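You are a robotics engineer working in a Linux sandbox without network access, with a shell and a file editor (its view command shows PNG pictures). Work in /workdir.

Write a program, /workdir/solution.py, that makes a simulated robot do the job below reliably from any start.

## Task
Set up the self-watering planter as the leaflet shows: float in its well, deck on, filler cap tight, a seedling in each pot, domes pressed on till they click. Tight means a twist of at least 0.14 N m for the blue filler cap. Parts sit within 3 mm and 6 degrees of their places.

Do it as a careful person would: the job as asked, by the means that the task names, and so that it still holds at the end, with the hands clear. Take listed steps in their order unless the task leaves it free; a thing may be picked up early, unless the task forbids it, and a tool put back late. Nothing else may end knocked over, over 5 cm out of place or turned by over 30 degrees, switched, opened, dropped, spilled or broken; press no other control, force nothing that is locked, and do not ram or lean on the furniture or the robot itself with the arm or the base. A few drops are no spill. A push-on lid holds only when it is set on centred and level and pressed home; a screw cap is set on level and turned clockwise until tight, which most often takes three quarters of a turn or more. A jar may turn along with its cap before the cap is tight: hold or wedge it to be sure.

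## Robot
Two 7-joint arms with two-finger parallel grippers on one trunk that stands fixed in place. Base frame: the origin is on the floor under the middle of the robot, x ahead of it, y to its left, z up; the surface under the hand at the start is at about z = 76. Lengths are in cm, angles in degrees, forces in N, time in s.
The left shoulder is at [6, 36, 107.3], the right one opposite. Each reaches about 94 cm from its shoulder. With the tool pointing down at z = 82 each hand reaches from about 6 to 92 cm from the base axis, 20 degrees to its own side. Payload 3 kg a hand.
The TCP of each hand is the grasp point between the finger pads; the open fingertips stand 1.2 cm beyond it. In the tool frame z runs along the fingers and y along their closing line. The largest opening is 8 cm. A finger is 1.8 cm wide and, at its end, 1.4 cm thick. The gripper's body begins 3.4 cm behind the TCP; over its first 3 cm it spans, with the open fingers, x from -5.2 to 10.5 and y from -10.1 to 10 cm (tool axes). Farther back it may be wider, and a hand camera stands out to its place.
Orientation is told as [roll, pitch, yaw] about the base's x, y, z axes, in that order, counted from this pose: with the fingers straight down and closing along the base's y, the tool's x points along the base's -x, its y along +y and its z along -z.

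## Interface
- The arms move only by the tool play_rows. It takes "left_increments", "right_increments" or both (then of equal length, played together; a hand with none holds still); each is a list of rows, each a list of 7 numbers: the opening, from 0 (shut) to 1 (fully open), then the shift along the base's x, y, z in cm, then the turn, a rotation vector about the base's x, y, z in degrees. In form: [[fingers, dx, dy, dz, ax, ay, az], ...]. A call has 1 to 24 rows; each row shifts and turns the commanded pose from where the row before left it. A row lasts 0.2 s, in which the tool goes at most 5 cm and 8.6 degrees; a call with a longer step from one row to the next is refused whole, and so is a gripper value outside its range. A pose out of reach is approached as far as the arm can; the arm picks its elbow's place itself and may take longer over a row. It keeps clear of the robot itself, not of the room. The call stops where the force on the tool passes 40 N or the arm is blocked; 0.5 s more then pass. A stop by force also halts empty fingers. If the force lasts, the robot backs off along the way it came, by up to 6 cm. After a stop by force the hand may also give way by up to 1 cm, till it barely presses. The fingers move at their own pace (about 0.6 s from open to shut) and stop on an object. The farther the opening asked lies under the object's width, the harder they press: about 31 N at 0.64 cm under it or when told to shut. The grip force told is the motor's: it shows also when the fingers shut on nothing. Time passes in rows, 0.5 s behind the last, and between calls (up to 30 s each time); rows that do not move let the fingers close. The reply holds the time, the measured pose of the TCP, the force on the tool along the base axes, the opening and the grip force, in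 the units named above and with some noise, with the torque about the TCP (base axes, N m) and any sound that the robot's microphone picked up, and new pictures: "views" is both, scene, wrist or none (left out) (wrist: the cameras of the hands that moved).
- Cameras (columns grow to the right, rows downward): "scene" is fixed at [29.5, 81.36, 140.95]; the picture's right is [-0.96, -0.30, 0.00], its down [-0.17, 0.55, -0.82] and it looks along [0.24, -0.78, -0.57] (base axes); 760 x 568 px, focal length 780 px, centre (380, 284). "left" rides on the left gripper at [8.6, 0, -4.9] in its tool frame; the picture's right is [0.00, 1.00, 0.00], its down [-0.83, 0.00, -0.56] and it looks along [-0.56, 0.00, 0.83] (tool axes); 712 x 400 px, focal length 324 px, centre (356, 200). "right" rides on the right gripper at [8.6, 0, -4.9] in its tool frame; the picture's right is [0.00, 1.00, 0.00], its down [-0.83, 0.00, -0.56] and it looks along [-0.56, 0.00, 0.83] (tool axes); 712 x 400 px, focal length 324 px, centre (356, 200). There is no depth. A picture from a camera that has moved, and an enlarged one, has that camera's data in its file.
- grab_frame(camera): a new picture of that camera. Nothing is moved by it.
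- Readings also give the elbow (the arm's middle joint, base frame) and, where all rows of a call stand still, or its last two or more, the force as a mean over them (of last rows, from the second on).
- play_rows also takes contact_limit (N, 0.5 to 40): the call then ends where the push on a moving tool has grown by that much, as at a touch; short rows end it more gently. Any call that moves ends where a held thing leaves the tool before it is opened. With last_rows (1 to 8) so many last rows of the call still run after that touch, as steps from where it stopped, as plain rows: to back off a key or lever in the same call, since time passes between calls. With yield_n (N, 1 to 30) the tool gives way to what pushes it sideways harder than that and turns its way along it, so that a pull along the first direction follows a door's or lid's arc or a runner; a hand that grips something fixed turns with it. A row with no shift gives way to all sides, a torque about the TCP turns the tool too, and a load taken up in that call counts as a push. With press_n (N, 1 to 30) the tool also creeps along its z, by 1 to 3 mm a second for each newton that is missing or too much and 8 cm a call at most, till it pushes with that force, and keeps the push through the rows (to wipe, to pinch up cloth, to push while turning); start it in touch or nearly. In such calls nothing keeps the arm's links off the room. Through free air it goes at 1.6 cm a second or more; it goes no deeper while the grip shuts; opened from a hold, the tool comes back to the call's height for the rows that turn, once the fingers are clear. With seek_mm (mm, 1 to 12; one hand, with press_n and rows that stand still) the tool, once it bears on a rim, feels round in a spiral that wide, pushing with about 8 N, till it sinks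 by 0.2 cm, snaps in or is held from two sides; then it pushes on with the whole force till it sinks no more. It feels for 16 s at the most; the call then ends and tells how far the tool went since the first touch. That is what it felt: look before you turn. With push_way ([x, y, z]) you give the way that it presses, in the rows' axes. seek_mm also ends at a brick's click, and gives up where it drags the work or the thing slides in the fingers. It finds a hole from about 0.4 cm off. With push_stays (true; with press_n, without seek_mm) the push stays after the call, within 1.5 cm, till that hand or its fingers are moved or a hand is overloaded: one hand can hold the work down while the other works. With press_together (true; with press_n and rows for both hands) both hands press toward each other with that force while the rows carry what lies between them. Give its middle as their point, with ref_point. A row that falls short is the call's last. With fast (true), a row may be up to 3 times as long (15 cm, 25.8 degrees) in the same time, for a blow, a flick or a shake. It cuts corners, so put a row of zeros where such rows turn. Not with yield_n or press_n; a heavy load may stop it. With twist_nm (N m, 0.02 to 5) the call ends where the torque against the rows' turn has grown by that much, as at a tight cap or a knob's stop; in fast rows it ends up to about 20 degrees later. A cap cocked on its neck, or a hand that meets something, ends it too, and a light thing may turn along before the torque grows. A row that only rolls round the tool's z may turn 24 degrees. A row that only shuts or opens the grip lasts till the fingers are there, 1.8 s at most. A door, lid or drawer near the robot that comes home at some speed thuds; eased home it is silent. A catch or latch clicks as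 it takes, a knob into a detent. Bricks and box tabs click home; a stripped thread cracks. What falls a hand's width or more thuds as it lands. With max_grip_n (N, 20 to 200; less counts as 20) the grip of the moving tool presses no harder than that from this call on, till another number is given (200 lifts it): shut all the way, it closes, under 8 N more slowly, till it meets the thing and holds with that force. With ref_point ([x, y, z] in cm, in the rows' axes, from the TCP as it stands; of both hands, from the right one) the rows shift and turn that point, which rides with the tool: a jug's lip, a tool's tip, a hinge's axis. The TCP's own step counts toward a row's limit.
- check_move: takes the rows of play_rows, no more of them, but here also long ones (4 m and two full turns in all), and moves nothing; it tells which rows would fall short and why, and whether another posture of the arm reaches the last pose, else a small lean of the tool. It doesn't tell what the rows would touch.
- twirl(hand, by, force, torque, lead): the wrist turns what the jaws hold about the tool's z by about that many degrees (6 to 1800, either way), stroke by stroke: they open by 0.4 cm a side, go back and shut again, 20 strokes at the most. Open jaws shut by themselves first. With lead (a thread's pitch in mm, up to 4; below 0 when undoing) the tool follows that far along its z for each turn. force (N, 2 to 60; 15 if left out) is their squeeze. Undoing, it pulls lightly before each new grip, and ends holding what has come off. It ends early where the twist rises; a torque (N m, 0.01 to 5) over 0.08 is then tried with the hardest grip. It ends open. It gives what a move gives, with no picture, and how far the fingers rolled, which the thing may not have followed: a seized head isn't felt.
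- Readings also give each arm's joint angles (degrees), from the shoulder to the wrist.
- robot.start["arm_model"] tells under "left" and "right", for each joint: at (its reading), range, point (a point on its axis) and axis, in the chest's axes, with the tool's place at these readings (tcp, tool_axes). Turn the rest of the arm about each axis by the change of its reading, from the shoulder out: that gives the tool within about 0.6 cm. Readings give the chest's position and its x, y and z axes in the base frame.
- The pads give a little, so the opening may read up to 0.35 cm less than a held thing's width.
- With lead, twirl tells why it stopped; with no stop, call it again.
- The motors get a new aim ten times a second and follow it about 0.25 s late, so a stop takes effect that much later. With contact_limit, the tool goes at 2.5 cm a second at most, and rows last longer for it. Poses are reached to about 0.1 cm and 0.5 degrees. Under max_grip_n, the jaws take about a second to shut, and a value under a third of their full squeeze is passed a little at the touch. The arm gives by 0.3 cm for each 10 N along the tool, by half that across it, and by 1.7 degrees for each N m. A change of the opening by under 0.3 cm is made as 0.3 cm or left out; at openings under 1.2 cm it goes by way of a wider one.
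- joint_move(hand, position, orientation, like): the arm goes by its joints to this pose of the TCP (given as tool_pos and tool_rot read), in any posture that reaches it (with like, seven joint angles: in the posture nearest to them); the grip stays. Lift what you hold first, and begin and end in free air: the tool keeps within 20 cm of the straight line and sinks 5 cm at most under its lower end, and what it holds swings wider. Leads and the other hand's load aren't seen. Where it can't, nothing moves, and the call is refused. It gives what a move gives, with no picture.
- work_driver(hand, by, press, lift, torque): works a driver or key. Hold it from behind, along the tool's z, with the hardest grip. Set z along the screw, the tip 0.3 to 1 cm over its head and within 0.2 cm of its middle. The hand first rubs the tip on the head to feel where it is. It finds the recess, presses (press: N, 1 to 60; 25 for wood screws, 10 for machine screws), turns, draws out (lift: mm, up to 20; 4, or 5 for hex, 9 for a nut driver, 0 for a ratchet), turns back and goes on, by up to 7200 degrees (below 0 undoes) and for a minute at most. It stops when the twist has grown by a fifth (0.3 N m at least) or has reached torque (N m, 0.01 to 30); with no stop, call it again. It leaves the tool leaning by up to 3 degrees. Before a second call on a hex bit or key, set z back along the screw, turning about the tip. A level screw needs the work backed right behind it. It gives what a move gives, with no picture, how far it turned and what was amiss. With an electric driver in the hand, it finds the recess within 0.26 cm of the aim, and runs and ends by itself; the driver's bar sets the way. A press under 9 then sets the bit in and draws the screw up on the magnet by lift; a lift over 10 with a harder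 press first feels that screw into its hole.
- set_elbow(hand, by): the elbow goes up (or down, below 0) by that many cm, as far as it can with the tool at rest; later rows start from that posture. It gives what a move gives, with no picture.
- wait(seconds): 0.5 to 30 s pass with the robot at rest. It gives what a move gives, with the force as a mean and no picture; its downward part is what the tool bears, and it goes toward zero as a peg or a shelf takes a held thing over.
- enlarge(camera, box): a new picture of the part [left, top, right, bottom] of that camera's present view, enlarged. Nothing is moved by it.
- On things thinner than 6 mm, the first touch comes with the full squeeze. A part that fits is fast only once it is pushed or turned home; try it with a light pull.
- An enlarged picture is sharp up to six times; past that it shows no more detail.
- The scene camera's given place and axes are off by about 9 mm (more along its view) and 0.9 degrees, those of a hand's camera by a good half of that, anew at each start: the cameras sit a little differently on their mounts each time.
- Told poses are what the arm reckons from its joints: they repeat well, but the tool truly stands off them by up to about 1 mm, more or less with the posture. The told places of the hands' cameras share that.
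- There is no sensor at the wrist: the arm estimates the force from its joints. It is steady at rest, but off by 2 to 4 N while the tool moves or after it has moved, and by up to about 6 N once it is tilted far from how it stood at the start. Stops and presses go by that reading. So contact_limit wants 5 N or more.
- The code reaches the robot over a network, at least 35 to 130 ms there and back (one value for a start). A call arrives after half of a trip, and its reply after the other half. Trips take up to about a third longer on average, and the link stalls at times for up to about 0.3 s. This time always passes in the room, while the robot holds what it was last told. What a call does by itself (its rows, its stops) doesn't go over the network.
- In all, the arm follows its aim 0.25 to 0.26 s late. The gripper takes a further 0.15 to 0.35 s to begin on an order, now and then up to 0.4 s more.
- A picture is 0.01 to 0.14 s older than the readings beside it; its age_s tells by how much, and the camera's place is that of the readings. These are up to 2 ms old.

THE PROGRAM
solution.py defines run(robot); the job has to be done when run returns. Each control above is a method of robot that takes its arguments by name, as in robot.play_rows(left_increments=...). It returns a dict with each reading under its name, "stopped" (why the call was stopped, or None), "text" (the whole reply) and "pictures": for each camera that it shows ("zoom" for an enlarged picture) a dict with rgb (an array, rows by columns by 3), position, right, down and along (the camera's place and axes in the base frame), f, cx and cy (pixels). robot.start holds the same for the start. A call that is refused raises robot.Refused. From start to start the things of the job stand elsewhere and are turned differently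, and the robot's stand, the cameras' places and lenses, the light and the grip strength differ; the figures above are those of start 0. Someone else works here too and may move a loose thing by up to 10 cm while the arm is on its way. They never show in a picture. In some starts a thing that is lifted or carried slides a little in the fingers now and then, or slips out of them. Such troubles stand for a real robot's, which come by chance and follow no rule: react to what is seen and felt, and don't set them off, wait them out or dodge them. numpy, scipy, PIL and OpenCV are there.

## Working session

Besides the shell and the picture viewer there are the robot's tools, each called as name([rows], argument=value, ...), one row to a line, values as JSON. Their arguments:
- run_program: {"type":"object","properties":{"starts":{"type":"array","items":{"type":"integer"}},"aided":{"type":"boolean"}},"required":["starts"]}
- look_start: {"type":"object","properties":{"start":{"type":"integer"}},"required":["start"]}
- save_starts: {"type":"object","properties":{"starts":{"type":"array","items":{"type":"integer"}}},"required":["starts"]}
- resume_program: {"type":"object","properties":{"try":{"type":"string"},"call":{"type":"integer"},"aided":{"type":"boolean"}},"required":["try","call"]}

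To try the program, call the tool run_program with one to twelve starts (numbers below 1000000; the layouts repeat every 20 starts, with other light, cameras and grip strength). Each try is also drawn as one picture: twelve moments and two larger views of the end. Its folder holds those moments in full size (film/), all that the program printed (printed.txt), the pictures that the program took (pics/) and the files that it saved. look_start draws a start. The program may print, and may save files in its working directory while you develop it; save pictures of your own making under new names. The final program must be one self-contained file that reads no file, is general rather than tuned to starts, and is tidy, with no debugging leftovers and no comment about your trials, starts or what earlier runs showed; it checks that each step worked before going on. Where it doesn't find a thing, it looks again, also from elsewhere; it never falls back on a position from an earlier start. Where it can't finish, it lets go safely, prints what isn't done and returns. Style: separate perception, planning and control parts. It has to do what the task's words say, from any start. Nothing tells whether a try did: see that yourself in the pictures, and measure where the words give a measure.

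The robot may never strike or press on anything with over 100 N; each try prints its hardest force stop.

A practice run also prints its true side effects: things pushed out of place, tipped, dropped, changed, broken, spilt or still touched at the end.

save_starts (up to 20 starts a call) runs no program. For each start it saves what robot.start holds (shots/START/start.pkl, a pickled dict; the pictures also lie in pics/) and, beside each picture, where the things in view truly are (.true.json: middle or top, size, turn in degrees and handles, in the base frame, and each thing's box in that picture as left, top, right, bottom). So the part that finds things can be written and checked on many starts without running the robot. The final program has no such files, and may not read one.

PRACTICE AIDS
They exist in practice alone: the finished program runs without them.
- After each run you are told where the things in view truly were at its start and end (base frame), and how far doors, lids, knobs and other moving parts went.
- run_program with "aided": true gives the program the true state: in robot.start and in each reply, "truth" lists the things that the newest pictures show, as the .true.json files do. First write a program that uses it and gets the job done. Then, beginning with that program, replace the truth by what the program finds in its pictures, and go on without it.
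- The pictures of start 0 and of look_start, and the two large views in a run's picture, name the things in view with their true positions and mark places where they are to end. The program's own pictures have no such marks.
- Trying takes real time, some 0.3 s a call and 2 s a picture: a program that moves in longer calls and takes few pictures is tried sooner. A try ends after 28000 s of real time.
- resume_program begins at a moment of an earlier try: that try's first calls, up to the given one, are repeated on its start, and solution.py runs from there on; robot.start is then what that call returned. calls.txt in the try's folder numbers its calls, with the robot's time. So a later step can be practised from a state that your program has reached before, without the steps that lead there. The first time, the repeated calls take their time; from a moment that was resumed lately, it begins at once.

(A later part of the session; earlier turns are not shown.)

```bash
cd /workdir && cat src/70_job.py
```

```text
# ======================================================================================================
# The job
# ======================================================================================================

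class Job:
    """The leaflet's steps in their order, each checked, and tried anew where it went wrong."""

    TRIES = 10
    TORQUE, PITCH_MM, LEAST_TURN = 0.25, 3, 150

    def __init__(self, robot):
        arms = [Arm(robot, hand) for hand in HANDS]
        self.world = World()
        self.planner = Planner(self.world, arms)
        self.mover = Mover(arms, self.planner)
        self.scout = Scout(self.world, self.mover)
        self.handler = Handler(self.world, self.mover)
        self.snaps_before, self.cap_turned = {}, 0.0

    def steps(self):
        yield "find the parts", self.scout.survey
        yield "stand the trough firmly", self.steady_trough
        yield "put the float in its well", partial(self.fit, FLOAT)
        yield "put the deck on", partial(self.fit, DECK)
        yield "screw the filler cap tight", self.screw_cap
        for shape, number in itertools.product((POT, PLUG), range(3)):
            yield f"put {shape.name} {number + 1} in", partial(self.fit, shape, number)
        for number in range(3):
            yield f"press dome {number + 1} on", partial(self.click_dome, number)
        yield "look it all over", self.look_over

    def run(self):
        steps = list(self.steps())
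        while steps and self.attempt(*steps[0]):
            steps.pop(0)
        for arm in self.mover.arms:
            self.attempt(f"clear the {arm.hand} hand", partial(self.clear, arm), looking=False)
        print("Not done: " + "; ".join(name for name, _ in steps) + "." if steps else "The planter is set up.")

    def attempt(self, name, action, looking=True):
        """Tries a step till it works; before a new try the hands back off, and what was lost is looked for."""
        for tries in range(self.TRIES):
            try:
                if tries:
                    self.mover.back_off()
                if looking and self.world.things:
                    self.scout.find_missing()
                action()
                return True
            except Trouble as trouble:
                print(f"To {name}: {trouble}.")
                if isinstance(trouble, Lost):
                    self.scout.forget(trouble.thing)
        return False

    def clear(self, arm):
        if arm.load:
            self.handler.set_down(arm)
        self.mover.park(arm)

    def take_for(self, seat):
        """Takes up a part for that seat; one that lies badly for it is first brought to a free spot."""
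        for arm in self.mover.arms:
            if arm.load:
                if arm.load.shape is seat.shape and arm.attempts < 2 and self.planner.endings(arm, [seat.pose]):
                    return arm
                self.handler.set_down(arm)
        for _ in range(10):
            things = self.world.loose(seat.shape)
            things = [thing for thing in things if self.world.is_on_planter(thing)] or things
            direct, detour = self.planner.best_transfer(things, lambda thing: [seat.pose]), None
            if seat.shape.round:
                detour = self.planner.detour(things, direct)
            elif not direct or things[0].pose.tilt > 3:
                direct = self.planner.best_transfer(things, lambda thing: [seat.pose], spare=True)
            if isinstance(detour, Shove):
                self.handler.shove(detour)
                self.scout.forget(detour.thing)
                self.scout.find_missing()
            elif detour:
                self.handler.take(detour)
                self.handler.put_aside(detour.arm, [detour.goal])
            elif direct:
                self.handler.take(direct)
                return direct.arm
            else:
                break
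        raise Lost(things[0], f"no {seat.shape.name} can be grasped")

    def fit(self, shape, number=0):
        """Brings a part into its seat, unless one sits there already, and returns it."""
        world, seat = self.world, self.world.seats(shape)[number]
        if seat.base not in world.fitted:
            self.fit(seat.base.shape)
        for thing in world.of(shape):
            if seat.holds(thing) and not self.mover.holds(thing):
                world.admit(thing, seat, seat.depth(thing))
                return thing
        arm = self.take_for(seat)
        thing = arm.load
        self.handler.put(arm, seat)
        self.handler.check(arm, seat, thing)
        return thing

    def steady_trough(self):
        """Sets the trough wholly onto the board where it would rock under a push."""
        trough = self.world.one(TROUGH)
        if self.mover.holds(trough) or not self.world.stands_firm(trough):
            goals = self.planner.firm_places(trough)[:60:10]
            plans = (self.planner.best_transfer([trough], lambda _: [goal]) for goal in goals)
            plan = None if self.mover.holds(trough) else next(filter(None, plans), None)
            if plan:
                self.handler.take(plan)
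            if self.mover.holds(trough):
                self.handler.put_aside(self.mover.holds(trough), [plan.goal] if plan else goals)
        self.world.level = trough.pose.p[2]

    def screw_cap(self):
        """Sets the cap on and turns it till it is tight, while the other hand holds the planter down."""
        cap, seat = self.fit(CAP), self.world.seats(CAP)[0]
        arm = self.mover.arm_for(cap.middle - seat.base.middle)
        helper = self.planner.other(arm)
        spot = seat.base.pose @ Pose([0.7 - DECK.HALF[0], 0, DECK.THICKNESS])
        self.handler.touch(helper, spot, [seat.base, self.world.one(TROUGH)], span(30, 15), (0, 10, 20))
        helper.press(10, push_way=[0, 0, -1], push_stays=True)
        grips = [Pose([0, 0, 1.35], tool_rotation(yaw)) for yaw in range(0, 360, 15)]
        costs = self.planner.stances(arm, [cap.pose @ grip for grip in grips], GRIPS[CAP].opening)
        self.handler.reach_for(arm, cap, grips[np.argmin(costs)], GRIPS[CAP].opening, alone=False)
        for _ in range(5):
            rolled, tight = arm.twirl(360, self.TORQUE, self.PITCH_MM)
            self.cap_turned += rolled
            if tight or rolled < 350:
                break
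        jammed = tight and self.cap_turned < self.LEAST_TURN
        if jammed:
            self.cap_turned = 0
            arm.twirl(-self.LEAST_TURN, 2 * self.TORQUE, -self.PITCH_MM)
        arm.open_to(GRIPS[CAP].opening)
        arm.follow([arm.pose.along(-7)], 2.0)
        helper.follow([helper.pose.along(-7)], 2.0)
        self.handler.check(arm, seat, cap)
        if jammed or not tight:
            raise Trouble("the cap did not go down tight")

    def click_dome(self, number):
        """Sets a dome on, and presses on its knob, harder and harder, till it clicks."""
        def clicked():
            return self.mover.snaps > self.snaps_before[number]

        seat = self.world.seats(DOME)[number]
        if number not in self.snaps_before or not any(map(seat.holds, self.world.of(DOME))):
            self.snaps_before[number] = self.mover.snaps
        dome = self.fit(DOME, number)
        if not clicked():
            arm = self.mover.nearest(dome.middle)
            self.handler.touch(arm, dome.pose.along(DOME.height), [dome], range(0, 360, 15), (0,))
            for force in (10, 15, 20, 25, 30):
                if not clicked():
                    arm.press(force)
            arm.follow([arm.pose.along(-4)], 2.0)
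            if not clicked():
                self.world.fitted.remove(dome)
                self.take_for(seat)
                raise Trouble("no click was heard, so the dome is set on anew")

    def look_over(self):
        """Sees that the domes are all still on; one that is not is put on anew."""
        world = self.world
        for number in range(3):
            self.click_dome(number)
        views = self.scout.views_of(world.one(DECK).middle, 2, 24)
        world.refit_planter(views)
        for dome in world.of(DOME):
            if world.search(dome, views).near(dome.pose, 1).certainty < LIKELY:
                raise Lost(dome, "a dome is no longer on its pot")


def run(robot):
    Job(robot).run()
```

```bash
cd /workdir && cat src/62_mover.py src/64_handler.py
```

```text
# ======================================================================================================
# Control: getting about, and looking
# ======================================================================================================

class Mover:
    """Moves one arm at a time along planned ways; the other waits at its home, off to the side."""

    def __init__(self, arms, planner):
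        self.arms, self.planner = arms, planner

    @property
    def snaps(self):
        """How many clicks have been heard so far."""
        return sum(arm.snaps for arm in self.arms)

    def travel(self, arm, goals, alone=True):
        """Takes the arm to the first of the goals to which there is a way, and returns that one's number."""
        if alone:
            self.park(self.planner.other(arm))
            if not arm.load and arm.wound_up(50):
                self.park(arm)
        numbers = range(len(goals))
        for number in (*numbers[:3], *numbers[3::len(goals) // 6 + 1]):
            for way in Router(self.planner, arm, goals[number]).ways()[:3 if len(goals) > 1 else 8]:
                if arm.can_follow(way):
                    arm.follow(way)
                    return number
        raise Trouble(f"the {arm.hand} arm finds no way")

    def park(self, arm):
        if arm.pose.off(arm.home)[0] > 2:
            self.travel(arm, [arm.home], alone=False)
            if not arm.load and arm.wound_up(25):
                arm.unwind()

    def back_off(self):
        """Gets the hands out from between things: straight up with a load, else back the way they point."""
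        for arm in self.arms:
            for distance in (0, 3, 6, 9):
                pose = arm.pose.shifted(distance * EZ) if arm.load else arm.pose.along(-distance)
                if np.isfinite(self.planner.judge(arm, [pose], arm.opening, under_way=True, caution=6)[0]):
                    break
            if distance and arm.can_follow([pose]):
                arm.follow([pose], 1.5)

    def holds(self, thing):
        """The arm that holds the thing, if any does."""
        return next((arm for arm in self.arms if arm.load is thing), None)

    def nearest(self, point):
        return min(self.arms, key=lambda arm: norm(arm.pose.p - point))

    def arm_for(self, point):
        """The arm that holds something, or else the one on that side."""
        return max(self.arms, key=lambda arm: (arm.load is not None, SIDE[arm.hand] * point[1]))


class Scout:
    """Takes the pictures from which things are found."""

    # Each view: the point looked at, from the board's middle and to the hand's own side; yaw, lean and distance.
    SURVEY = [(2, 10, 0, 15, 42), (3, 12, 45, -10, 36), (3, 10, 0, -22, 36), (3, 8, -45, -5, 36),
              (10, 27, -55, -5, 38), (8, 30, 0, -15, 34), (-8, 20, 0, -20, 34),
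              (10, 17, -145, -22, 34)]
    OVERVIEW = [(14, 32, -60, -5, 62), (16, 40, 0, -5, 62), (12, 30, 0, -22, 60),
                (18, 14, 0, 0, 66), (14, 32, 50, -5, 62)]
    PROMISING = {DOME: 0.58}  # any white edge looks a little like the rim of a dome

    def __init__(self, world, mover):
        self.world, self.mover = world, mover
        self.leads, self.doubted = [], None

    def high_view(self, arm, pose):
        """Goes, high over the table, to that pose or the nearest that the arm reaches, and takes a picture."""
        for _ in range(30):
            if arm.kinematics.reaches(pose):
                break
            out = (pose.p - arm.kinematics.points[0]) * [1, 1, 0]
            pose = pose.shifted(1.5 * unit(out) * np.sign(55 - norm(out)))
        if arm.can_follow([pose]):
            arm.follow([pose])
        return arm.look()

    def board_view(self, arm, board, x, y, yaw, lean, distance):
        side = SIDE[arm.hand]
        return self.high_view(arm, arm.aimed(board.middle + [x, side * y, 0], side * yaw, lean, distance))

    def survey(self):
        """Finds everything, with both cameras from many sides."""
        world, arms, views, close_views, far_views = self.world, self.mover.arms, [], [], []
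        for arm in arms:
            arm.follow([arm.home])
        for arm in arms:
            views.append(self.high_view(arm, Pose([45, 14 * SIDE[arm.hand], 112], TOOL_DOWN)))
            arm.camera.balance(views[-1])
            arm.follow([arm.home])
        board = Search(BOARD, views, Ground()).long_thing(np.array([65, 0]), 30)
        for arm in arms:
            far_views += [self.board_view(arm, board, *view) for view in self.OVERVIEW]
            for x, y, *rest in self.SURVEY:
                views.append(self.board_view(arm, board, x, y, *rest))
                if y < 15:
                    close_views.append(arm.look(board.middle + [1, 0, 2] + circle(10, 0)[0]))
            arm.follow([arm.home])
        world.find_large(board, views, close_views, far_views)
        for shape in (POT, PLUG, CAP, FLOAT, DOME):
            for thing in world.sightings(shape, views, world.one(BOARD).middle, np.array([25, 50])):
                world.accept(thing)
                if shape in world.missing() and thing not in world.things:
                    self.leads.append(thing.middle)
        for view in views + far_views:
            world.clutter.add(view, world.things)
        world.clutter.conclude(world.things)

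    def views_of(self, point, count, distance):
        """Pictures of a place from different sides."""
        arm, views = self.mover.arm_for(point), []
        for _ in range(count):
            self.mover.travel(arm, self.mover.planner.viewpoints(arm, point, distance, views))
            views.append(arm.look())
            if arm.load:
                views[-1].fingers.append(Thing(arm.load.shape, arm.load.pose))
        return views

    def forget(self, thing):
        """Notes that a thing has to be looked for anew, first near where it was."""
        if thing.shape.round:
            self.world.things.remove(thing)
            self.world.fitted = [other for other in self.world.fitted if other is not thing]
            self.leads.insert(0, thing.middle * [1, 1, 0] + (TABLE_Z + 3) * EZ)
        else:
            self.doubted = thing

    def find_long_thing(self, thing):
        """Looks for the planter or the loose deck, which stays in doubt till it is found."""
        self.doubted = thing
        self.world.find_again(thing, self.views_of(thing.middle, 4, 38))
        self.doubted = None

    def look_around(self, place):
        """Looks whether the missing parts sit in their seats, and returns what else may be one of them."""
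        world, views = self.world, self.views_of(place, 3, 32)
        if world.one(TROUGH).distance(place) < 6:
            world.refit_planter(views)
            if world.deck_came_off(views):
                self.find_long_thing(world.one(DECK))
        for shape in world.missing():
            world.find_seated(shape, views)
        return [thing for shape in world.missing() for thing in world.sightings(shape, views, place, 16)]

    def find_missing(self):
        """Looks for what was lost: where it was last, and then all over the place of work.

        A sighting is checked from more sides, at once if it is promising, and else when no place is left to search.
        """
        world, sightings = self.world, []
        if self.doubted:
            self.find_long_thing(self.doubted)
        places = self.leads + list(world.one(BOARD).middle + grid((-14, 6), (-36, -12, 12, 36), (2,)))
        places, self.leads = sorted(places, key=lambda place: norm(place - places[0])), []
        while world.missing():
            sightings = [thing for thing in sightings if thing.shape in world.missing() and thing.score > 0.35]
            best = best_of(sightings) if sightings else None
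            if best and (best.score > self.PROMISING.get(best.shape, LIKELY) or not places):
                sightings.remove(best)
                world.accept(world.search(best, self.views_of(best.middle, 4, 28)).round_thing(best.middle))
            elif places:
                sightings += self.look_around(places.pop(0))
            else:
                raise Trouble(f"a {world.missing()[0].name} is not to be found")


# ======================================================================================================
# Control: taking a part up and setting it down
# ======================================================================================================

class Handler:
    """Grasps and places under the eye of the hand's camera, and by feel over the last centimetres."""

    HOVER = 5.0
    SLACK = {FLOAT: 0.3, DECK: 0.19, CAP: 0.42, POT: 0.6, PLUG: 0.6, DOME: 0.3}  # a part this near its seat is in

    def __init__(self, world, mover):
        self.world, self.mover, self.planner = world, mover, mover.planner

    @staticmethod
    def close_look(arm, thing, margin=1.0):
        return arm.look(thing.pose.to_world(grid(*zip(thing.shape.low - margin, thing.shape.high + margin))))

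    def reach_for(self, arm, thing, grip, opening, alone=True):
        """Brings the open fingers around the thing, looking on the way."""
        planned, views = thing.pose @ grip, []
        arm.order = opening
        with self.planner.shunning(arm, planned):
            self.mover.travel(arm, [planned.along(-APPROACH)], alone)
        self.world.check_neighbours(arm.look(), thing)
        for back, then in ((APPROACH, 3.5), (3.5, 0.0)):
            views.append(self.close_look(arm, thing))
            before = thing.pose
            self.world.refit(thing, views[-1:])
            if len(views) > 1 and thing.pose.off(before)[0] < 0.6:
                self.world.refit(thing, views)
            tool = thing.pose @ grip
            if np.any(np.greater(tool.off(planned), (0.6, 6))):
                if tool.off(planned)[0] > 2 or np.isinf(self.planner.judge(arm, [tool], opening)[0]):
                    raise Trouble(f"the {thing.name} lies otherwise than planned for")
            with self.planner.shunning(arm, tool):
                arm.follow([tool.along(-back)], 2.0)
                if arm.feel((tool.along(-then - 0.6), 0.5), (tool.along(-then), 0.2), limit=8)["stopped"]:
                    raise Lost(thing, f"the hand touched something on its way to the {thing.name}")
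        arm.settle(tool)

    def take(self, plan):
        arm, thing, grips = plan.arm, plan.thing, plan.grips
        self.reach_for(arm, thing, plan.grip, grips.opening)
        with self.planner.shunning(arm, arm.pose):
            arm.open_to(0)
            if not -0.5 < arm.opening - grips.width < 0.35:
                arm.open_to(grips.opening)
                raise Lost(thing, f"the fingers did not shut on the {thing.name} as they should")
        if thing.shape is DECK and not self.world.of(STAND):
            self.world.things.append(Thing(STAND, thing.pose))
        arm.load, arm.grips, arm.hold, arm.attempts = thing, grips, arm.pose.inverse() @ thing.pose, 0
        arm.follow([arm.pose.shifted(3.5 * EZ)], 1.2)

    def hover(self, arm, seat, goals):
        """Brings the load over its seat and measures both; returns the tool pose in which it will sit."""
        load, world = arm.load, self.world
        for _ in range(4):
            lift = (seat.entry + self.HOVER) * seat.up
            ends = self.planner.endings(arm, goals or [seat.pose])
            if not ends:
                raise Trouble(f"the {load.name} can't be set down the way it is held")
            end = ends[self.mover.travel(arm, [(end @ arm.hold.inverse()).shifted(lift) for end in ends])]
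            offset = seat.base.pose.inverse() @ end
            close = arm.look(np.vstack([load.skin, end.to_world(load.shape.skin * [1.3, 1.3, 1])]))
            held = Search(load.shape, [close], None).held(load.pose, arm.pose)
            if held.match > 0.35:
                load.move_to(held.pose)
                arm.hold = arm.pose.inverse() @ load.pose
            if seat.base in world.fitted:
                world.refit_planter([arm.look()])
                world.refit_base(seat.base, close)
            tool = seat.base.pose @ offset @ arm.hold.inverse()
            if np.all(np.less(tool.shifted(lift).off(arm.pose), (0.5, 3))):
                return tool
        raise Trouble(f"the {load.name} does not come to rest over its place")

    def lower(self, arm, seat, tool):
        """Lets the load down, in small circles where it meets a rim; returns how far it stays above its seat."""
        def above(height, aside=0.0):
            return tool.shifted(max(height, 0.02) * seat.up + aside)

        def left():
            return (arm.pose.p - tool.p) @ seat.up

        arm.settle(above(seat.entry + 0.5))
        arm.feel((above(seat.entry - 0.4), 0.1), (above(0), 0.18))
        if seat.base in self.world.fitted:
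            rim, down = left(), (-seat.up).tolist()
            if rim > min(self.SLACK[seat.shape], 0.3):
                shares = np.linspace(0, 1, 17)
                circles = [above(rim - 0.28 * share, 0.15 * turn(720 * share * EZ)[0]) for share in shares]
                arm.follow([above(rim + 0.3)])
                arm.feel(*((pose, 0.15) for pose in (*circles, above(0))), limit=10)
            if left() > self.SLACK[seat.shape] and seat.shape in (FLOAT, CAP):
                arm.press(8, seek_mm=3, push_way=down)
            elif seat.shape is CAP:
                arm.press(8, push_way=down)  # sets it level, should the rim have turned it in the fingers
        return left()

    def let_go(self, arm):
        arm.load = None
        arm.open_to(arm.grips.release)
        arm.follow([arm.pose.along(-2), arm.pose.along(-7)], 2.0)

    def put(self, arm, seat, goals=None):
        """Sets the load into its seat, lets go and backs off."""
        for _ in range(2 if seat.shape.round else 4):
            arm.attempts += 1
            tool = self.hover(arm, seat, goals)
            if self.lower(arm, seat, tool) < (0.6 if goals else self.SLACK[seat.shape]):
                return self.let_go(arm)
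            arm.follow([tool.shifted((seat.entry + self.HOVER) * seat.up)], 1.5)
        raise Trouble(f"the {seat.shape.name} does not go into its place")

    def check(self, arm, seat, thing):
        views = [arm.look()]
        if thing.shape is not DECK:
            self.world.refit_planter(views)
        if not self.world.seen_in(seat, thing, views):
            raise Lost(thing, f"the {thing.name} does not sit as it should")

    def touch(self, arm, spot, ignore, yaws, leans):
        """Brings the shut fingertips down on that spot till they touch it."""
        tools = [spot @ Pose(R=tool_rotation(yaw, lean)).along(-1.2) for yaw in yaws for lean in leans]
        costs = self.planner.stances(arm, tools, 0, ignore) + [tool.off(arm.pose)[1] / 60 for tool in tools]
        tools = [tools[i] for i in np.argsort(costs)]
        arm.order = 0
        tool = tools[self.mover.travel(arm, [tool.shifted(3 * spot.axis) for tool in tools])]
        arm.settle(tool.shifted(0.8 * spot.axis))
        if not arm.feel((tool.shifted(-0.7 * spot.axis), 0.12))["stopped"]:
            raise Lost(ignore[0], f"the {ignore[0].name} was not felt where it was seen")

    def set_down(self, arm):
        """Gets rid of the load on a free spot, or else right under the hand."""
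        thing = arm.load
        rests = self.planner.standing_rests(thing) + self.planner.lying_rests(thing) if thing.shape.round else []
        if arm.attempts < 5 and self.planner.endings(arm, rests):
            return self.put_aside(arm, rests)
        arm.feel((arm.pose.shifted((TABLE_Z - thing.skin[:, 2].min()) * EZ), 0.2))
        self.let_go(arm)
        raise Lost(thing, f"the {thing.name} had to be set down where it was")

    def put_aside(self, arm, goals):
        """Sets the load down in one of those poses on the table or the board, and sees how it stays."""
        thing = arm.load
        self.put(arm, Seat(thing.shape, Thing(BOARD, Pose()), Pose(), entry=0.2), goals)
        if thing.shape.round and thing.pose.tilt < 120:
            R = tilted(LYING[thing.shape], bearing(thing.pose.axis)) if thing.pose.tilt > 45 else np.eye(3)
            spot = thing.middle if thing.pose.tilt > 45 else thing.pose.p
            thing.move_to(Pose(self.world.ground().rest(thing.shape, R, spot[None, :2])[0], R))
        self.world.refit(thing, [self.close_look(arm, thing, 2.0)])

    def shove(self, plan):
        """Pushes or rolls a thing out of a tight place; where it then lies has to be seen anew."""
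        arm, thing, tool = plan.arm, plan.thing, plan.tool
        arm.order = 0
        with self.planner.shunning(arm, tool):
            self.mover.travel(arm, [tool.along(-APPROACH)])
            touched = arm.feel((tool.along(-0.6), 0.4), (tool.shifted(-0.9 * plan.rolls * EZ), 0.12))["stopped"]
            if plan.rolls and touched:
                arm.play(arm.path([arm.pose.shifted(plan.shift)], 0.15, 3.0), press_n=7, push_way=[0, 0, -1])
            elif not (plan.rolls or touched):
                arm.feel((tool.shifted(plan.shift), 0.4), limit=8)
                thing.pose = thing.pose.shifted(arm.pose.p - tool.p)
            arm.follow([arm.pose.shifted(EZ), arm.pose.along(-APPROACH)], 1.0)
```

```bash
cd /workdir && cat src/24_search.py src/22_fit.py
```

```text
# ======================================================================================================
# Perception: finding things, by trying the ways in which they can rest
# ======================================================================================================

TABLE_Z, PAD = 76.0, 0.3
SURE, LIKELY = 0.72, 0.46


def axis_rotations(step):
    """Rotations that point a round thing's axis in all directions, about that many degrees apart."""
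    rotations = []
    for tilt in np.linspace(0, 180, int(round(180 / step)) + 1):
        for way in np.linspace(0, 360, max(1, int(round(360 / step * np.sin(np.radians(tilt))))), endpoint=False):
            rotations.append(tilted(tilt, way))
    return rotations


def yawed(yaws, roll=0.0):
    return list(turn(np.outer(yaws, EZ)) @ turn(roll * EX))


def best_of(things):
    return max(things, key=lambda thing: thing.score)


class Ground:
    """The height of the table, or of the given things on it, all over the place of work."""

    CELL, LOW, HIGH = 0.25, np.array([10.0, -80.0]), np.array([120.0, 80.0])

    def __init__(self, things=(), height=TABLE_Z):
        self.heights = np.full(((self.HIGH - self.LOW) / self.CELL).astype(int), height, np.float32)
        for thing in things:
            shape = thing.shape
            inside = grid(*(np.linspace(a + 0.05, b - 0.05, int((b - a) / 0.2) + 1)
                            for a, b in zip(shape.low, shape.high)))
            points = thing.pose.to_world(inside[shape.distance(inside) < 0.05])
            np.maximum.at(self.heights, self.cells(points), points[:, 2] + 0.05)

    def cells(self, points):
        index = ((points[..., :2] - self.LOW) / self.CELL).astype(int).clip(0, np.array(self.heights.shape) - 1)
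        return index[..., 0], index[..., 1]

    def under(self, points):
        return self.heights[self.cells(points)]

    def rest(self, shape, R, spots):
        """The origins of the shape, so turned, when it is let down with its middle over each spot."""
        skin = (shape.skin - shape.middle) @ R.T
        skin = skin[skin[:, 2] < skin[:, 2].min() + 2.5]
        skin = skin[::len(skin) // 60 + 1]
        z = (self.under(spots[:, None] + 0.93 * skin[:, :2]) - skin[:, 2]).max(axis=1)
        return np.c_[spots, z] - R @ shape.middle


class Search:
    """Looks for one kind of thing in some pictures."""

    def __init__(self, shape, views, ground, others=()):
        self.shape, self.views, self.ground, self.others = shape, views, ground, list(others)

    def scores(self, R, places, tolerance, others=()):
        """Colour and edge scores, from 0 to 1, of the shape at each place."""
        thing = Thing(self.shape, Pose(places[len(places) // 2], R))
        shifts = places - thing.pose.p
        likeness, shown = sum(view.colour_scores(thing, shifts, tolerance) for view in self.views).swapaxes(0, 1)
        colour = np.prod(0.05 + 0.95 * likeness / (shown + 0.1), axis=0)
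        if tolerance > 1:
            return colour, colour
        met, tried = zip(*(view.edge_scores(thing, shifts, tolerance, others) for view in self.views))
        return colour, sum(met) / (sum(tried) + 15)

    def scan(self, rotations, centre, half, tolerance):
        """The best resting pose for each rotation, near that centre, with its score; the best come first."""
        spots = grid(span(half, tolerance), span(half, tolerance)) + centre[:2]
        found = []
        for R in rotations:
            places = self.ground.rest(self.shape, R, spots)
            colour, edges = self.scores(R, places, tolerance)
            score = colour ** 0.3 * edges ** 0.7
            found.append((score.max(), Pose(places[score.argmax()], R)))
        return sorted(found, key=lambda entry: -entry[0])

    def fitted(self, belief, reach=0.45):
        """The thing, fitted to the edges from that belief, with its match and score from 0 to 1."""
        thing = Thing(self.shape, belief.pose)
        near = [other for other in self.others if other.distance(thing.middle) < 12 + norm(self.shape.high)]
        fit = Fit([thing], self.views, near, [belief]).run(*np.geomspace(reach, 0.12, 4))
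        colour, edges = self.scores(thing.pose.R, thing.pose.p[None], 0.15, near)
        thing.match = float(np.sqrt(edges[0] * fit.support()))
        thing.score = float(colour[0] ** 0.2 * thing.match ** 0.8)
        return thing

    def polish(self, pose, tilt, height=0.2):
        return self.fitted(Belief(pose, (1, 1, height), (tilt, tilt, 10)))

    def near(self, pose, tilt, half=0.9, height=0.08):
        """The thing close to that pose, at about the same height. Long edges are easily taken for their neighbours."""
        def likeliest(poses):
            return max((self.polish(Pose([*start.p[:2], pose.p[2]], pose.R), tilt, height) for start in poses),
                       key=lambda thing: thing.certainty + thing.match - 0.08 * norm(thing.pose.p - pose.p))

        shifts = grid(span(half, 0.15), span(half, 0.15), (0,))
        colour, edges = self.scores(pose.R, pose.p + shifts, 0.15, self.others)
        starts = {len(shifts) // 2, edges.argmax(), np.argmax(colour ** 0.2 * edges ** 0.8)}
        found = likeliest(pose.shifted(shifts[i]) for i in sorted(starts))
        if found.match < SURE and not self.shape.round:
            found = likeliest(found.pose @ Pose(by) for by in grid(span(0.3, 0.3), span(0.3, 0.3), (0,)))
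        return found

    def nudged(self, poses, shifts, tolerance):
        """Of those poses, each under each of the shifts, the one that meets the pictures best."""
        found = []
        for pose in poses:
            colour, edges = self.scores(pose.R, pose.p + shifts, tolerance, self.others)
            score = colour ** 0.2 * edges ** 0.8
            found.append((score.max(), pose.shifted(shifts[score.argmax()])))
        return max(found, key=lambda entry: entry[0])[1]

    def held(self, pose, tool):
        """The thing between the fingers: as expected, or slid and turned about their closing line.

        One picture tells depth poorly, so the thing counts as unmoved unless it shows beside its place.
        """
        def fitted(start, shift, turned, axes=tool.R):
            return self.fitted(Belief(start, shift, (0.1, turned, 0.1 if self.shape.round else 2), axes))

        sight = tool.to_local(pose.to_world(self.shape.middle)) - tool.to_local(self.views[0].eye.p)
        axes = tool.R @ turn(np.degrees(np.arctan2(sight[0], sight[2])) * EY)
        thing = fitted(pose, (0.1, 0.05, 0.004), 0.1, axes) if self.shape.round else fitted(pose, 0.1, 0.1)
        slid, turned = fitted(pose, (0.15, 0.05, 0.1), 0.1), fitted(pose, (0.15, 0.05, 0.1), 4.0)
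        if abs((thing.pose.p - pose.p) @ axes[:, 0]) > 0.2 or slid.match > thing.match + 0.1:
            thing = slid
        if turned.match > slid.match + 0.04 and angle_between(turned.pose.axis, pose.axis) > 2.5:
            thing = turned
        if thing.match < 0.75:
            pivot = tool.along(PAD)
            poses = [pivot @ Pose(R=turn(by * EY)) @ pivot.inverse() @ pose for by in span(40, 4)]
            starts = [self.nudged(poses, grid(span(1.4, 0.2), (0,), span(1.4, 0.2)) @ tool.R.T, 0.2)]
            if self.shape is DECK:  # its long edges are easily taken for each other
                starts += [start.shifted(-drop * EZ) for start in poses for drop in (0, 0.45, 0.9)]
            far = max((fitted(start, (0.15, 0.05, 0.1), 4.0) for start in starts), key=lambda fit: fit.match)
            if far.match > max(thing.match + 0.08, slid.match + 0.08, 0.55):
                return far
        return thing

    def best(self, poses, *tilts):
        return best_of(self.polish(pose, tilt) for pose in poses for tilt in tilts)

    def long_thing(self, centre, half, tilts=(0.3,), roll=0.0):
        """The best place for a long thing, level but for that roll about its length, anywhere near that centre."""
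        found = [entry for quarter in centre[:2] + half / 2 * grid((-1, 1), (-1, 1))
                 for yaws, tolerance in ((range(0, 360, 10), 2.0), (range(0, 180, 5), 1.0))
                 for entry in self.scan(yawed(yaws, roll), quarter, half / 2, tolerance)[:3]]
        for count, yaws, reach, tolerance in ((24, span(7.5, 2.5), 2.4, 0.6), (6, span(2, 1), 0.9, 0.3)):
            found = [self.scan(yawed(pose.yaw + yaws, roll), pose.to_world(self.shape.middle), reach, tolerance)[0]
                     for _, pose in found[:count]]
            found.sort(key=lambda entry: -entry[0])
        pose = self.best([pose for _, pose in found[:3]], *tilts).pose
        variants = [Pose(R=turn(180 * EZ)), Pose(), Pose(0.45 * EY), Pose(-0.45 * EY)]
        R = yawed([pose.yaw], roll)[0]
        resting = Pose(self.ground.rest(self.shape, R, pose.to_world(self.shape.middle)[None, :2])[0], R)
        return self.best([start @ variant for start in (pose, resting) for variant in variants], max(tilts))

    def fallen_thing(self, centre, half, found):
        """A long thing that may have fallen, and lean or lie upside down; found is the best guess so far."""
        for roll in sorted(span(80, 20), key=abs):
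            if roll == 0 or found.certainty < 0.6:
                found = best_of([found, self.long_thing(centre, half, (10,) if roll else (0.3, 4), roll)])
        for _ in range(3):
            if found.score < SURE:
                jolts = [Pose(z * EZ, turn([roll, pitch, 0]))
                         for roll, pitch, z in grid((-10, 0, 10), (-5, 0, 5), (-0.5, 0.5))]
                found = best_of([found, *(self.fitted(Belief(found.pose @ jolt)) for jolt in jolts)])
        upturned = self.polish(found.pose @ Pose(0.5 * EZ, turn(180 * EX)), 4)
        return upturned if upturned.score > found.score + 0.09 else found

    def round_thing(self, centre, half=2.4, again=True):
        """The best pose for a round part near that centre: standing, or else in any way that it can lie."""
        standing = self.polish(self.scan([np.eye(3)], centre, half, 0.3)[0][1], 4)
        if standing.pose.tilt < 6:
            foot = self.ground.rest(self.shape, np.eye(3), standing.middle[None, :2])[0]
            upright = self.polish(Pose(foot), 0.03, 0.08)
            standing = upright if upright.score > standing.score - 0.06 else standing
        if standing.score > SURE and standing.pose.tilt < 1:
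            return standing
        lying = self.best([pose for _, pose in self.scan(axis_rotations(18)[1:], centre, half, 0.4)[:5]], 12)
        lying = best_of([lying, self.polish(lying.pose @ Pose(self.shape.height * EZ, turn(180 * EX)), 12)])
        thing = lying if lying.score > standing.score + (0.02 if lying.pose.tilt > 7 else 0.08) else standing
        if again and thing.score > 0.3 and abs(thing.middle - centre)[:2].max() > half - 0.5:
            return best_of([thing, self.round_thing(thing.middle, half, False)])
        return thing

    def spots(self, low, high, count):
        """The places where the shape's own colours gather in all pictures, the clearest first."""
        xy = grid(np.arange(low[0], high[0], 0.8), np.arange(low[1], high[1], 0.8))
        points = np.vstack([np.c_[xy, self.ground.under(xy) + z] for z in np.linspace(0.9, self.shape.height - 0.9, 3)])
        name = self.shape.patches[0][0]
        white = [other for other in self.others if other.shape in (TROUGH, LEAFLET) and name == "white line"]
        total, seen = np.zeros(len(points)), np.zeros(len(points))
        for view in self.views:
            level = 1 + int(view.f > 500)
            clear = view.clear_of(view.fingers + white, level)
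            scale = view.f * max(-view.eye.axis[2], 0.5) / max(view.eye.p[2] - TABLE_Z - 2, 10)
            blur = max(0.6 * self.shape.radius * scale / 2 ** level, 1)
            here, around = (cv2.GaussianBlur(view.colour(name, level, scale) * clear, (0, 0), n * blur) for n in (1, 3))
            votes = (here - around).clip(0) * (1 - around) ** 4
            row, column, inside = view.cells(points, np.zeros((1, 3)), level)
            inside &= clear[row, column]
            total += (np.log(votes[row, column] + 0.02) * inside)[0]
            seen += inside[0]
        votes = np.exp((total + np.log(0.02)) / (seen + 1))
        for other in self.others:
            votes[other.distance(points) < (1.5 if other.shape is LEAFLET else 0.3)] = 0
        found = []
        while len(found) < count and votes.max() > 0.03:
            found.append(points[votes.argmax()])
            votes[norm((points - found[-1])[:, :2]) < 3.2] = 0
        return found


def calibrate(things, views, others):
    """Finds how the cameras sit on their mounts, from things that many of their pictures show."""
    def aligned(view, half):
        shifts = grid(span(half, 0.2), span(half, 0.2), span(half, 0.6)) @ view.eye.R.T
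        return shifts[np.argmax(sum(view.edge_scores(thing, shifts, 0.2, others, 200)[0] for thing in things))]

    views = [view for view in views if sum(len(view.outline(thing, others)[0]) for thing in things) > 130 * len(things)]
    beliefs = [Belief(thing.pose, (0.5, 0.5, 0.15), (0.5, 0.5, 3)) for thing in things]
    fit = Fit(things, views, others, beliefs, {view.camera for view in views})
    for half in (1.3, 0.6):
        fit.shifts = np.array([aligned(view, half) for view in views]).reshape(-1, 3)
        fit.run(0.3)
    return fit.run(0.25, 0.2, 0.15, 0.1, 0.1).support()


def clearest_views(views, point, others, count):
    """Those of the pictures that show the surroundings of that point best."""
    around = point + grid((-1.5, 1.5), (-1.5, 1.5), (0, 1.5))
    merits = [view.shows(around, others).mean() ** 2 * min(view.scale(point), 30) ** 0.5 for view in views]
    return [views[i] for i in np.argsort(merits)[::-1][:count] if merits[i] > 0.5]


# ======================================================================================================
# Perception: exact places, by fitting the models' edges to the pictures
# ======================================================================================================

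class Belief:
    """Where a thing is expected before it is measured: spreads in cm and degrees along the given axes."""

    def __init__(self, pose, shift=1.0, tilt=10.0, axes=np.eye(3)):
        self.pose = pose
        self.weights = np.kron(np.eye(2), axes.T) / np.r_[np.ones(3) * shift, np.ones(3) * tilt][:, None]

    def error(self, pose):
        return np.r_[pose.p - self.pose.p, turn_vector(pose.R @ self.pose.R.T)]


class Fit:
    """Moves things, and cameras on their mounts, till the things' edges lie on those in the pictures."""

    VIEW_SPREAD = 0.04

    def __init__(self, things, views, others=(), beliefs=None, cameras=(), shifts=None):
        self.things, self.views, self.others, self.cameras = list(things), views, others, list(cameras)
        self.beliefs = beliefs or [Belief(thing.pose) for thing in things]
        self.shifts = np.zeros((len(views), 3)) if shifts is None else np.array(shifts)
        self.first_shift = 6 * (len(self.things) + len(self.cameras))

    def run(self, *reaches):
        for reach in reaches:
            self.step(reach)
        return self

    def measurements(self, reach):
        """Edge offsets in pixels, their slopes by all unknowns, and how far they were sought."""
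        for (i, thing), (j, view) in itertools.product(enumerate(self.things), enumerate(self.views)):
            points, _, normals = view.outline(thing, self.others)
            if len(points) < 5:
                continue
            eye, sought = view.eye, max(reach * view.scale(thing.middle), 1.5)
            seen = eye.to_local(points + self.shifts[j])
            offsets, found = view.edges_near(view.pixels(seen), normals, sought)
            slope = view.f / seen[:, 2:] * np.c_[normals, -np.sum(normals * seen[:, :2], axis=1) / seen[:, 2]]
            by_place = slope @ eye.R.T
            J = np.zeros((len(points), self.first_shift + self.shifts.size))
            J[:, 6 * i:6 * i + 6] = np.c_[by_place, np.radians(np.cross(points - thing.pose.p, by_place))]
            J[:, self.first_shift + 3 * j:][:, :3] = by_place
            if view.camera in self.cameras:
                k = 6 * (len(self.things) + self.cameras.index(view.camera))
                J[:, k:k + 6] = -np.c_[slope, np.radians(np.cross(seen, slope))]
            yield offsets[found], J[found], np.full(found.sum(), sought)

    def step(self, reach):
        found = list(self.measurements(reach))
        if not found:
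            return
        offsets, J, sought = (np.concatenate(part) for part in zip(*found))
        beliefs = self.beliefs + [Belief(Pose(), 0.7, 0.7)] * len(self.cameras)
        poses = [thing.pose for thing in self.things] + [camera.mount for camera in self.cameras]
        stiffness = block_diag(*(b.weights.T @ b.weights for b in beliefs),
                               np.eye(self.shifts.size) / self.VIEW_SPREAD ** 2)
        error = np.concatenate([b.error(pose) for b, pose in zip(beliefs, poses)] + [self.shifts.ravel()])
        change = np.zeros(J.shape[1])
        for _ in range(4):
            weights = 1 / ((0.3 * sought) ** 2 + (offsets - J @ change) ** 2)
            weighted = J.T * weights
            change = np.linalg.solve(weighted @ J + stiffness, weighted @ offsets - stiffness @ error)
        changes = change[:self.first_shift].reshape(-1, 6)
        for thing, by in zip(self.things, changes):
            thing.pose = Pose(thing.pose.p + by[:3], turn(by[3:]) @ thing.pose.R)
        for camera, by in zip(self.cameras, changes[len(self.things):]):
            camera.mount = camera.mount @ Pose(by[:3], turn(by[3:]))
        self.shifts += change[self.first_shift:].reshape(-1, 3)

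    def support(self, within=0.06):
        """The share of the edge points in view that have an edge of the picture right beside them."""
        hits = total = 0
        for thing, (view, shift) in itertools.product(self.things, zip(self.views, self.shifts)):
            points, _, normals = view.outline(thing, self.others)
            if len(points):
                near = max(within * view.scale(thing.middle), 0.8)
                offsets, found = view.edges_near(view.project(points + shift), normals, 2 * near)
                hits, total = hits + np.sum(found & (abs(offsets) < near)), total + len(points)
        return hits / (total + 10)
```

```bash
cd /workdir && cat src/60_arm.py; cat build.sh; cat dev/hook.py; cat dev/brief.sh
```

```text
# ======================================================================================================
# Control: one arm, its gripper and its camera
# ======================================================================================================

class Arm:
    """Sends rows to one arm and keeps its readings. What it holds (load) rides with it, at hold in the tool frame."""

    GRIP_N, MOST_ROWS = 20, 24

    def __init__(self, robot, hand):
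        self.robot, self.hand = robot, hand
        self.kinematics, self.camera = Kinematics(hand, robot.start), Camera()
        self.load = self.hold = self.grips = None
        self.snaps, self.attempts, self.leaning = 0, 0, False
        self.read(robot.start)
        self.order = min(self.opening, 8.0)
        self.lens = View(self.camera, robot.start["pictures"][hand], self.pose, self.opening)
        self.eye = self.pose.inverse() @ self.lens.told
        self.home = Pose([35, 54 * SIDE[hand], 108], TOOL_DOWN)
        self.bulk_at_home = self.kinematics.bulk(self.kinematics.joints(self.home)[None])[0]

    def read(self, reply):
        R = Rotation.from_euler("xyz", reply[f"{self.hand}_tool_rot"], degrees=True).as_matrix()
        self.pose = Pose(reply[f"{self.hand}_tool_pos"], R @ TOOL_DOWN)
        self.opening = reply[f"{self.hand}_opening"]
        self.force = np.array(reply[f"{self.hand}_contact_force"])
        self.joints = np.array(reply[f"{self.hand}_joint angles"])
        if self.load:
            self.load.pose = self.pose @ self.hold

    def call(self, control, **arguments):
        try:
            reply = getattr(self.robot, control)(**arguments)
        except self.robot.Refused as refusal:
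            raise Trouble(f"{control} was refused: {refusal}") from refusal
        self.read(reply)
        self.snaps += "snap" in str(reply.get("heard"))
        return reply

    def rows(self, poses):
        return [[self.order / 8, *map(float, b.p - a.p), *map(float, turn_vector(b.R @ a.R.T))]
                for a, b in zip([self.pose] + poses, poses)]

    def play(self, poses, **options):
        """Moves through the poses, a row for each; returns the last reply."""
        rows = self.rows(poses)
        for first in range(0, len(rows), self.MOST_ROWS):
            reply = self.call("play_rows", **{f"{self.hand}_increments": rows[first:first + self.MOST_ROWS]}, **options)
            was_leaning, self.leaning = self.leaning, "leant on" in reply["text"]
            if self.leaning and not was_leaning:
                raise Trouble(f"the {self.hand} arm brushed against something")
            if reply["stopped"]:
                break
        if self.load and reply["stopped"]:
            self.call("wait", seconds=1.0)
        if self.load and self.opening < self.grips.width / 2 - 0.1:
            load, self.load = self.load, None
            raise Lost(load, f"the {load.name} slipped out of the fingers")
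        return reply

    def path(self, waypoints, step, turn_step, eased=False):
        return [pose for a, b in zip([self.pose] + waypoints, waypoints)
                for pose in self.kinematics.between(a, b, step, turn_step, eased)]

    def can_follow(self, waypoints):
        """Asks the robot whether it reaches all along that way from its present posture."""
        rows = self.rows(self.path(waypoints, 40, 50))
        try:
            return "every row is in reach" in self.robot.check_move(**{f"{self.hand}_increments": rows})["text"]
        except self.robot.Refused:
            return False

    def follow(self, waypoints, step=4.8):
        """Moves through free air. After a push the arm aims deeper than it stands, so a miss is made up for."""
        goal = waypoints[-1]
        reply = self.play(self.path(waypoints, step, 8.3, eased=True) + [goal])
        if not reply["stopped"] and 0.4 < self.pose.off(goal)[0] < 2.5:
            reply = self.play(self.path([goal], step, 8.3) + [goal])
        if reply["stopped"] or self.pose.off(goal)[0] > 1.0:
            raise Trouble(f"the {self.hand} arm did not get where it should: {reply['stopped'] or 'it fell short'}")

    def wound_up(self, by):
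        """Whether a joint stands that far from the posture that the plans reckon with."""
        return abs(self.joints - self.kinematics.joints(self.pose)).max() > by

    def unwind(self):
        orientation = Rotation.from_matrix(self.pose.R @ TOOL_DOWN).as_euler("xyz", degrees=True)
        self.call("joint_move", hand=self.hand, position=self.pose.p.tolist(), orientation=orientation.tolist(),
                  like=self.kinematics.joints(self.pose).tolist())

    def settle(self, pose):
        """Goes to a pose close by, and corrects what is left."""
        self.follow([pose], 2.0)
        for _ in range(2):
            if np.any(np.greater(self.pose.off(pose), (0.025, 0.15))):
                self.follow([pose])

    def feel(self, *stages, limit=6.0):
        """Moves through (pose, cm a row) stages till the tool touches something; returns the reply."""
        poses = [self.pose]
        for pose, step in stages:
            poses += self.kinematics.between(poses[-1], pose, step, 3.0)
        return self.play(poses[1:], contact_limit=limit)

    def press(self, force, rows=6, **options):
        return self.play([self.pose] * rows, press_n=force, **options)

    def twirl(self, by, torque, pitch):
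        """Turns what lies between the fingers; returns how far they rolled, and whether it came to bear that torque."""
        text = self.call("twirl", hand=self.hand, by=by, force=25, torque=torque, lead=pitch)["text"]
        self.order = self.opening
        rolled = re.search(r"fingers rolled: -?([\d.]+)", text)
        return float(rolled[1]) if rolled else 0.0, "torque asked" in text

    def open_to(self, opening):
        self.order = opening
        self.play([self.pose] * 2, max_grip_n=self.GRIP_N)

    def aimed(self, point, yaw, lean, distance):
        """The tool pose at which the camera looks at the point from that distance."""
        R = tool_rotation(yaw, lean)
        return Pose(point - R @ self.eye.along(distance).p, R)

    def look(self, points=None):
        """A picture of all that the camera sees, or an enlarged one of the given points."""
        if points is None:
            reply = self.robot.grab_frame(camera=self.hand)
        else:
            size = self.lens.size
            pixels = self.lens.pixels((self.pose @ self.eye @ self.camera.mount).to_local(points)).clip(0, size)
            half = size / 2 * np.clip(np.max(np.ptp(pixels, axis=0) / size) * 1.1, 1 / 6, 0.995)
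            centre = np.clip((pixels.min(axis=0) + pixels.max(axis=0)) / 2, half, size - half)
            reply = self.robot.enlarge(camera=self.hand, box=[*map(float, centre - half), *map(float, centre + half)])
        return View(self.camera, next(iter(reply["pictures"].values())), self.pose, self.opening)


#!/bin/bash
cd /workdir && cat src/[0-9]*.py "$@" > solution.py


# ---------------- development hooks (not part of the final program) ----------------
import pickle, time, traceback
np.set_printoptions(precision=2, suppress=True, linewidth=200)
_LOG, _T = [], {'truth': [], 't': 0}
_NAMES = {'white planter trough': TROUGH, 'cork float': FLOAT, 'green planter deck': DECK, 'small clay pot': POT, 'basil seedling plug': PLUG, 'clear dome': DOME, 'blue filler cap': CAP}
_OUT = []
def say(*a):
    _OUT.append(' '.join(map(str, ('%5.0f' % _T['t'], len(_LOG), *a))))
    if _T.get('echo'): _print(_OUT[-1])
_print = print
def print(*a):
    say('!!', *a); _T.get('echo') or _print(len(_LOG), *a)
    k = str(a[0]).split(':')[0]; _T[k] = _T.get(k, 0) + 1
    if _T[k] > 4 or _T['t'] > 2400: raise RuntimeError('dev abort')
class Spy:
    def __init__(s, robot): s.robot, s.start, s.Refused = robot, robot.start, robot.Refused
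    def __getattr__(s, name):
        def call(**k):
            t0, s0 = time.time(), _T['t']
            try: r = getattr(s.robot, name)(**k)
            except s.Refused as e:
                _LOG.append((name, k, str(e))); say('REFUSED', name, e); raise
            _LOG.append((name, k, {**r, 'pictures': {c: {**p, 'rgb': cv2.imencode('.png', np.asarray(p['rgb']))[1]} for c, p in (r.get('pictures') or {}).items()}}))
            if r.get('truth'): _T['truth'] = r['truth']
            _T['t'] = r.get('time_s', _T['t']); _T.setdefault('wall', []).append((name, time.time() - t0, _T['t'] - s0, len(k.get('left_increments') or k.get('right_increments') or [])))
            extra = [l for l in r['text'].split('\n') if l.strip() and not l.startswith(('left_', 'right_', 'chest', 'time_s', 'stops so far')) and 'joints allow' not in l]
            if name not in ('grab_frame', 'enlarge') and extra and 'every row is in reach' not in r['text']:
                h = k.get('hand') or ('left' if 'left_increments' in k else 'right')
                say('  ', name, {a: b for a, b in k.items() if 'incr' not in a}, ' / '.join(extra).replace("; the commanded pose now lies on the row's line, as far along as the tool got", '')[:330], r.get(h + '_tool_pos'), r.get(h + '_contact_force'))
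            return r
        return call
def terr(t):
    c = [q for q in _T['truth'] if _NAMES.get(q['name']) is t.shape]
    if not c: return ''
    q = min(c, key=lambda q: norm(t.middle - q['centre']))
    return f" err{t.middle - q['centre']} tilt {t.pose.tilt:.1f}/{q['tilt']}" + ('' if t.shape.round else f" yaw{wrap(t.pose.yaw - q['yaw']):.1f}")
def after(cls, name, f):
    old = getattr(cls, name)
    def new(*a, **k):
        r = old(*a, **k); f(r, *a, **k); return r
    setattr(cls, name, new)
def before(cls, name, f):
    old = getattr(cls, name)
    def new(*a, **k):
        f(*a, **k); return old(*a, **k)
    setattr(cls, name, new)
def tool_text(arm, t):
    c = arm.kinematics.coordinates(t.p, t.R); return f'{c[:3].round(1)} y{c[6]:.0f} l{c[3:5].round()}'
_F = []
after(Search, 'fitted', lambda r, *a: _F.append(r))
def best(shape):
    c = [t for t in _F if t.shape is shape]; _F[:] = [t for t in _F if t.shape is not shape]
    t = max(c, key=lambda t: t.score, default=None); return f's{t.score:.2f} m{t.match:.2f} n{len(c)}' if t else ''
before(World, 'refit', lambda *a: _F.clear())
before(World, 'refit_planter', lambda *a: _F.clear())
after(World, 'refit', lambda r, w, t, v: say('  refit', t.name, len(v), best(t.shape), t.middle, f't{t.pose.tilt:.0f}', terr(t)))
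after(World, 'refit_planter', lambda r, w, v: say('  planter', [f'{f.match:.2f}' for f in _F], terr(w.one(TROUGH))) or _F.clear())
before(World, 'seen_in', lambda *a: _F.clear())
after(World, 'seen_in', lambda r, w, s, t, v: say('  seen_in', t.name, r, [(round(f.score, 2), round(f.match, 2), s.pose.to_local(f.pose.p).round(2).tolist(), round(angle_between(f.pose.axis, s.up).item(), 1)) for f in (max(_F[:len(_F) // 2], key=lambda f: f.match), max(_F[len(_F) // 2:], key=lambda f: f.match))]))
after(World, 'refit_base', lambda r, w, t, a: say('  base', t.name, [f'{f.match:.2f}' for f in _F], t.middle, terr(t)))
after(World, 'find_again', lambda r, w, t, v: say('  found again', t.name, best(t.shape), t.middle, round(t.pose.yaw), terr(t)))
after(World, 'sightings', lambda r, w, sh, v, c, h: say('  parts', sh.name, [(t.middle.round(1).tolist(), round(t.score, 2), round(t.pose.tilt)) for t in r], 'doubt'))
after(World, 'accept', lambda r, w, t: len(_LOG) > 104 and say('  accept parts', t.name, t in w.things, f's{t.score:.2f}', t.middle, terr(t)))
after(World, 'find_large', lambda r, w, *a: say('  large', [(t.name, t.middle.round(1).tolist(), round(t.score, 2), round(t.pose.yaw), round(t.pose.tilt)) for t in w.things]))
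after(Search, 'held', lambda r, s, pose, tool: say('  held', r.name, f'm{r.match:.2f}', 'slid', (r.middle - pose.to_world(r.shape.middle)) @ tool.R, turn_vector(r.pose.R @ pose.R.T) @ tool.R, terr(r)))
before(Handler, 'shove', lambda s, p: say('take shove', p.arm.hand, p.thing.name, f'cost {p.cost:.1f}', tool_text(p.arm, p.tool), p.shift, 'rolls' * p.rolls))
before(Handler, 'take', lambda s, p: say('take', p.arm.hand, p.thing.name, f'w{p.grips.width} cost {p.cost:.1f}', tool_text(p.arm, p.thing.pose @ p.grip), '->', p.goal.p.round(1), f'tilt {p.thing.pose.tilt:.0f}>{p.goal.tilt:.0f}'))
after(Handler, 'lower', lambda r, s, arm, seat, tool: say('  lowered', f'left {r:.2f}', 'off', arm.pose.p - tool.p, 'F', arm.force, 'op', arm.opening, 'dq %.0f' % abs(arm.joints - arm.kinematics.solve(arm.pose.p[None], arm.pose.R[None])[0]).max()))
after(Job, 'look_over', lambda r, j: say('  over', [(round(f.score, 2), round(f.match, 2)) for f in _F if f.shape is DOME]))
before(Job, 'attempt', lambda s, name, *a, **k: say('==', name))
after(Arm, 'unwind', lambda r, a: say('  unwound', a.hand, a.joints.round()))
_run = run
def run(robot):
    t0 = time.time()
    try: _run(Spy(robot))
    except Exception as e: say(traceback.format_exc()); _print(e if 'dev abort' in str(e) else traceback.format_exc()[-600:])
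    finally:
        if not _T.get('echo'):
            open('trace.txt', 'w').write('\n'.join(_OUT) + '\n'); pickle.dump((dict(robot.start), _LOG), open('log.pkl', 'wb')); pickle.dump(_T.get('wall'), open('wall.pkl', 'wb'))
        _print('calls', len(_LOG), 'pictures', sum(l[0] in ('grab_frame', 'enlarge') for l in _LOG), 'sim %.0f real %.0f cpu %.0f' % (_T['t'], time.time() - t0, time.process_time()))
#!/bin/bash
# brief trace: troubles, stops, plans
for r in "$@"; do echo "#### $r"; grep -E '!!|take |leant|REFUSED|Traceback|stopped in row|unwound|found again|parts |False|twirl|heard|fell|short' /workdir/runs/$r/trace.txt | grep -v "changed by as much" | sed -e "s/'push_way': \[[^]]*\]//" -e "s/{'hand': '[a-z]*', 'by': 360, 'force': 25, 'torque': 0.25, 'lead': 3}//" | cut -c1-${W:-170}; done
```

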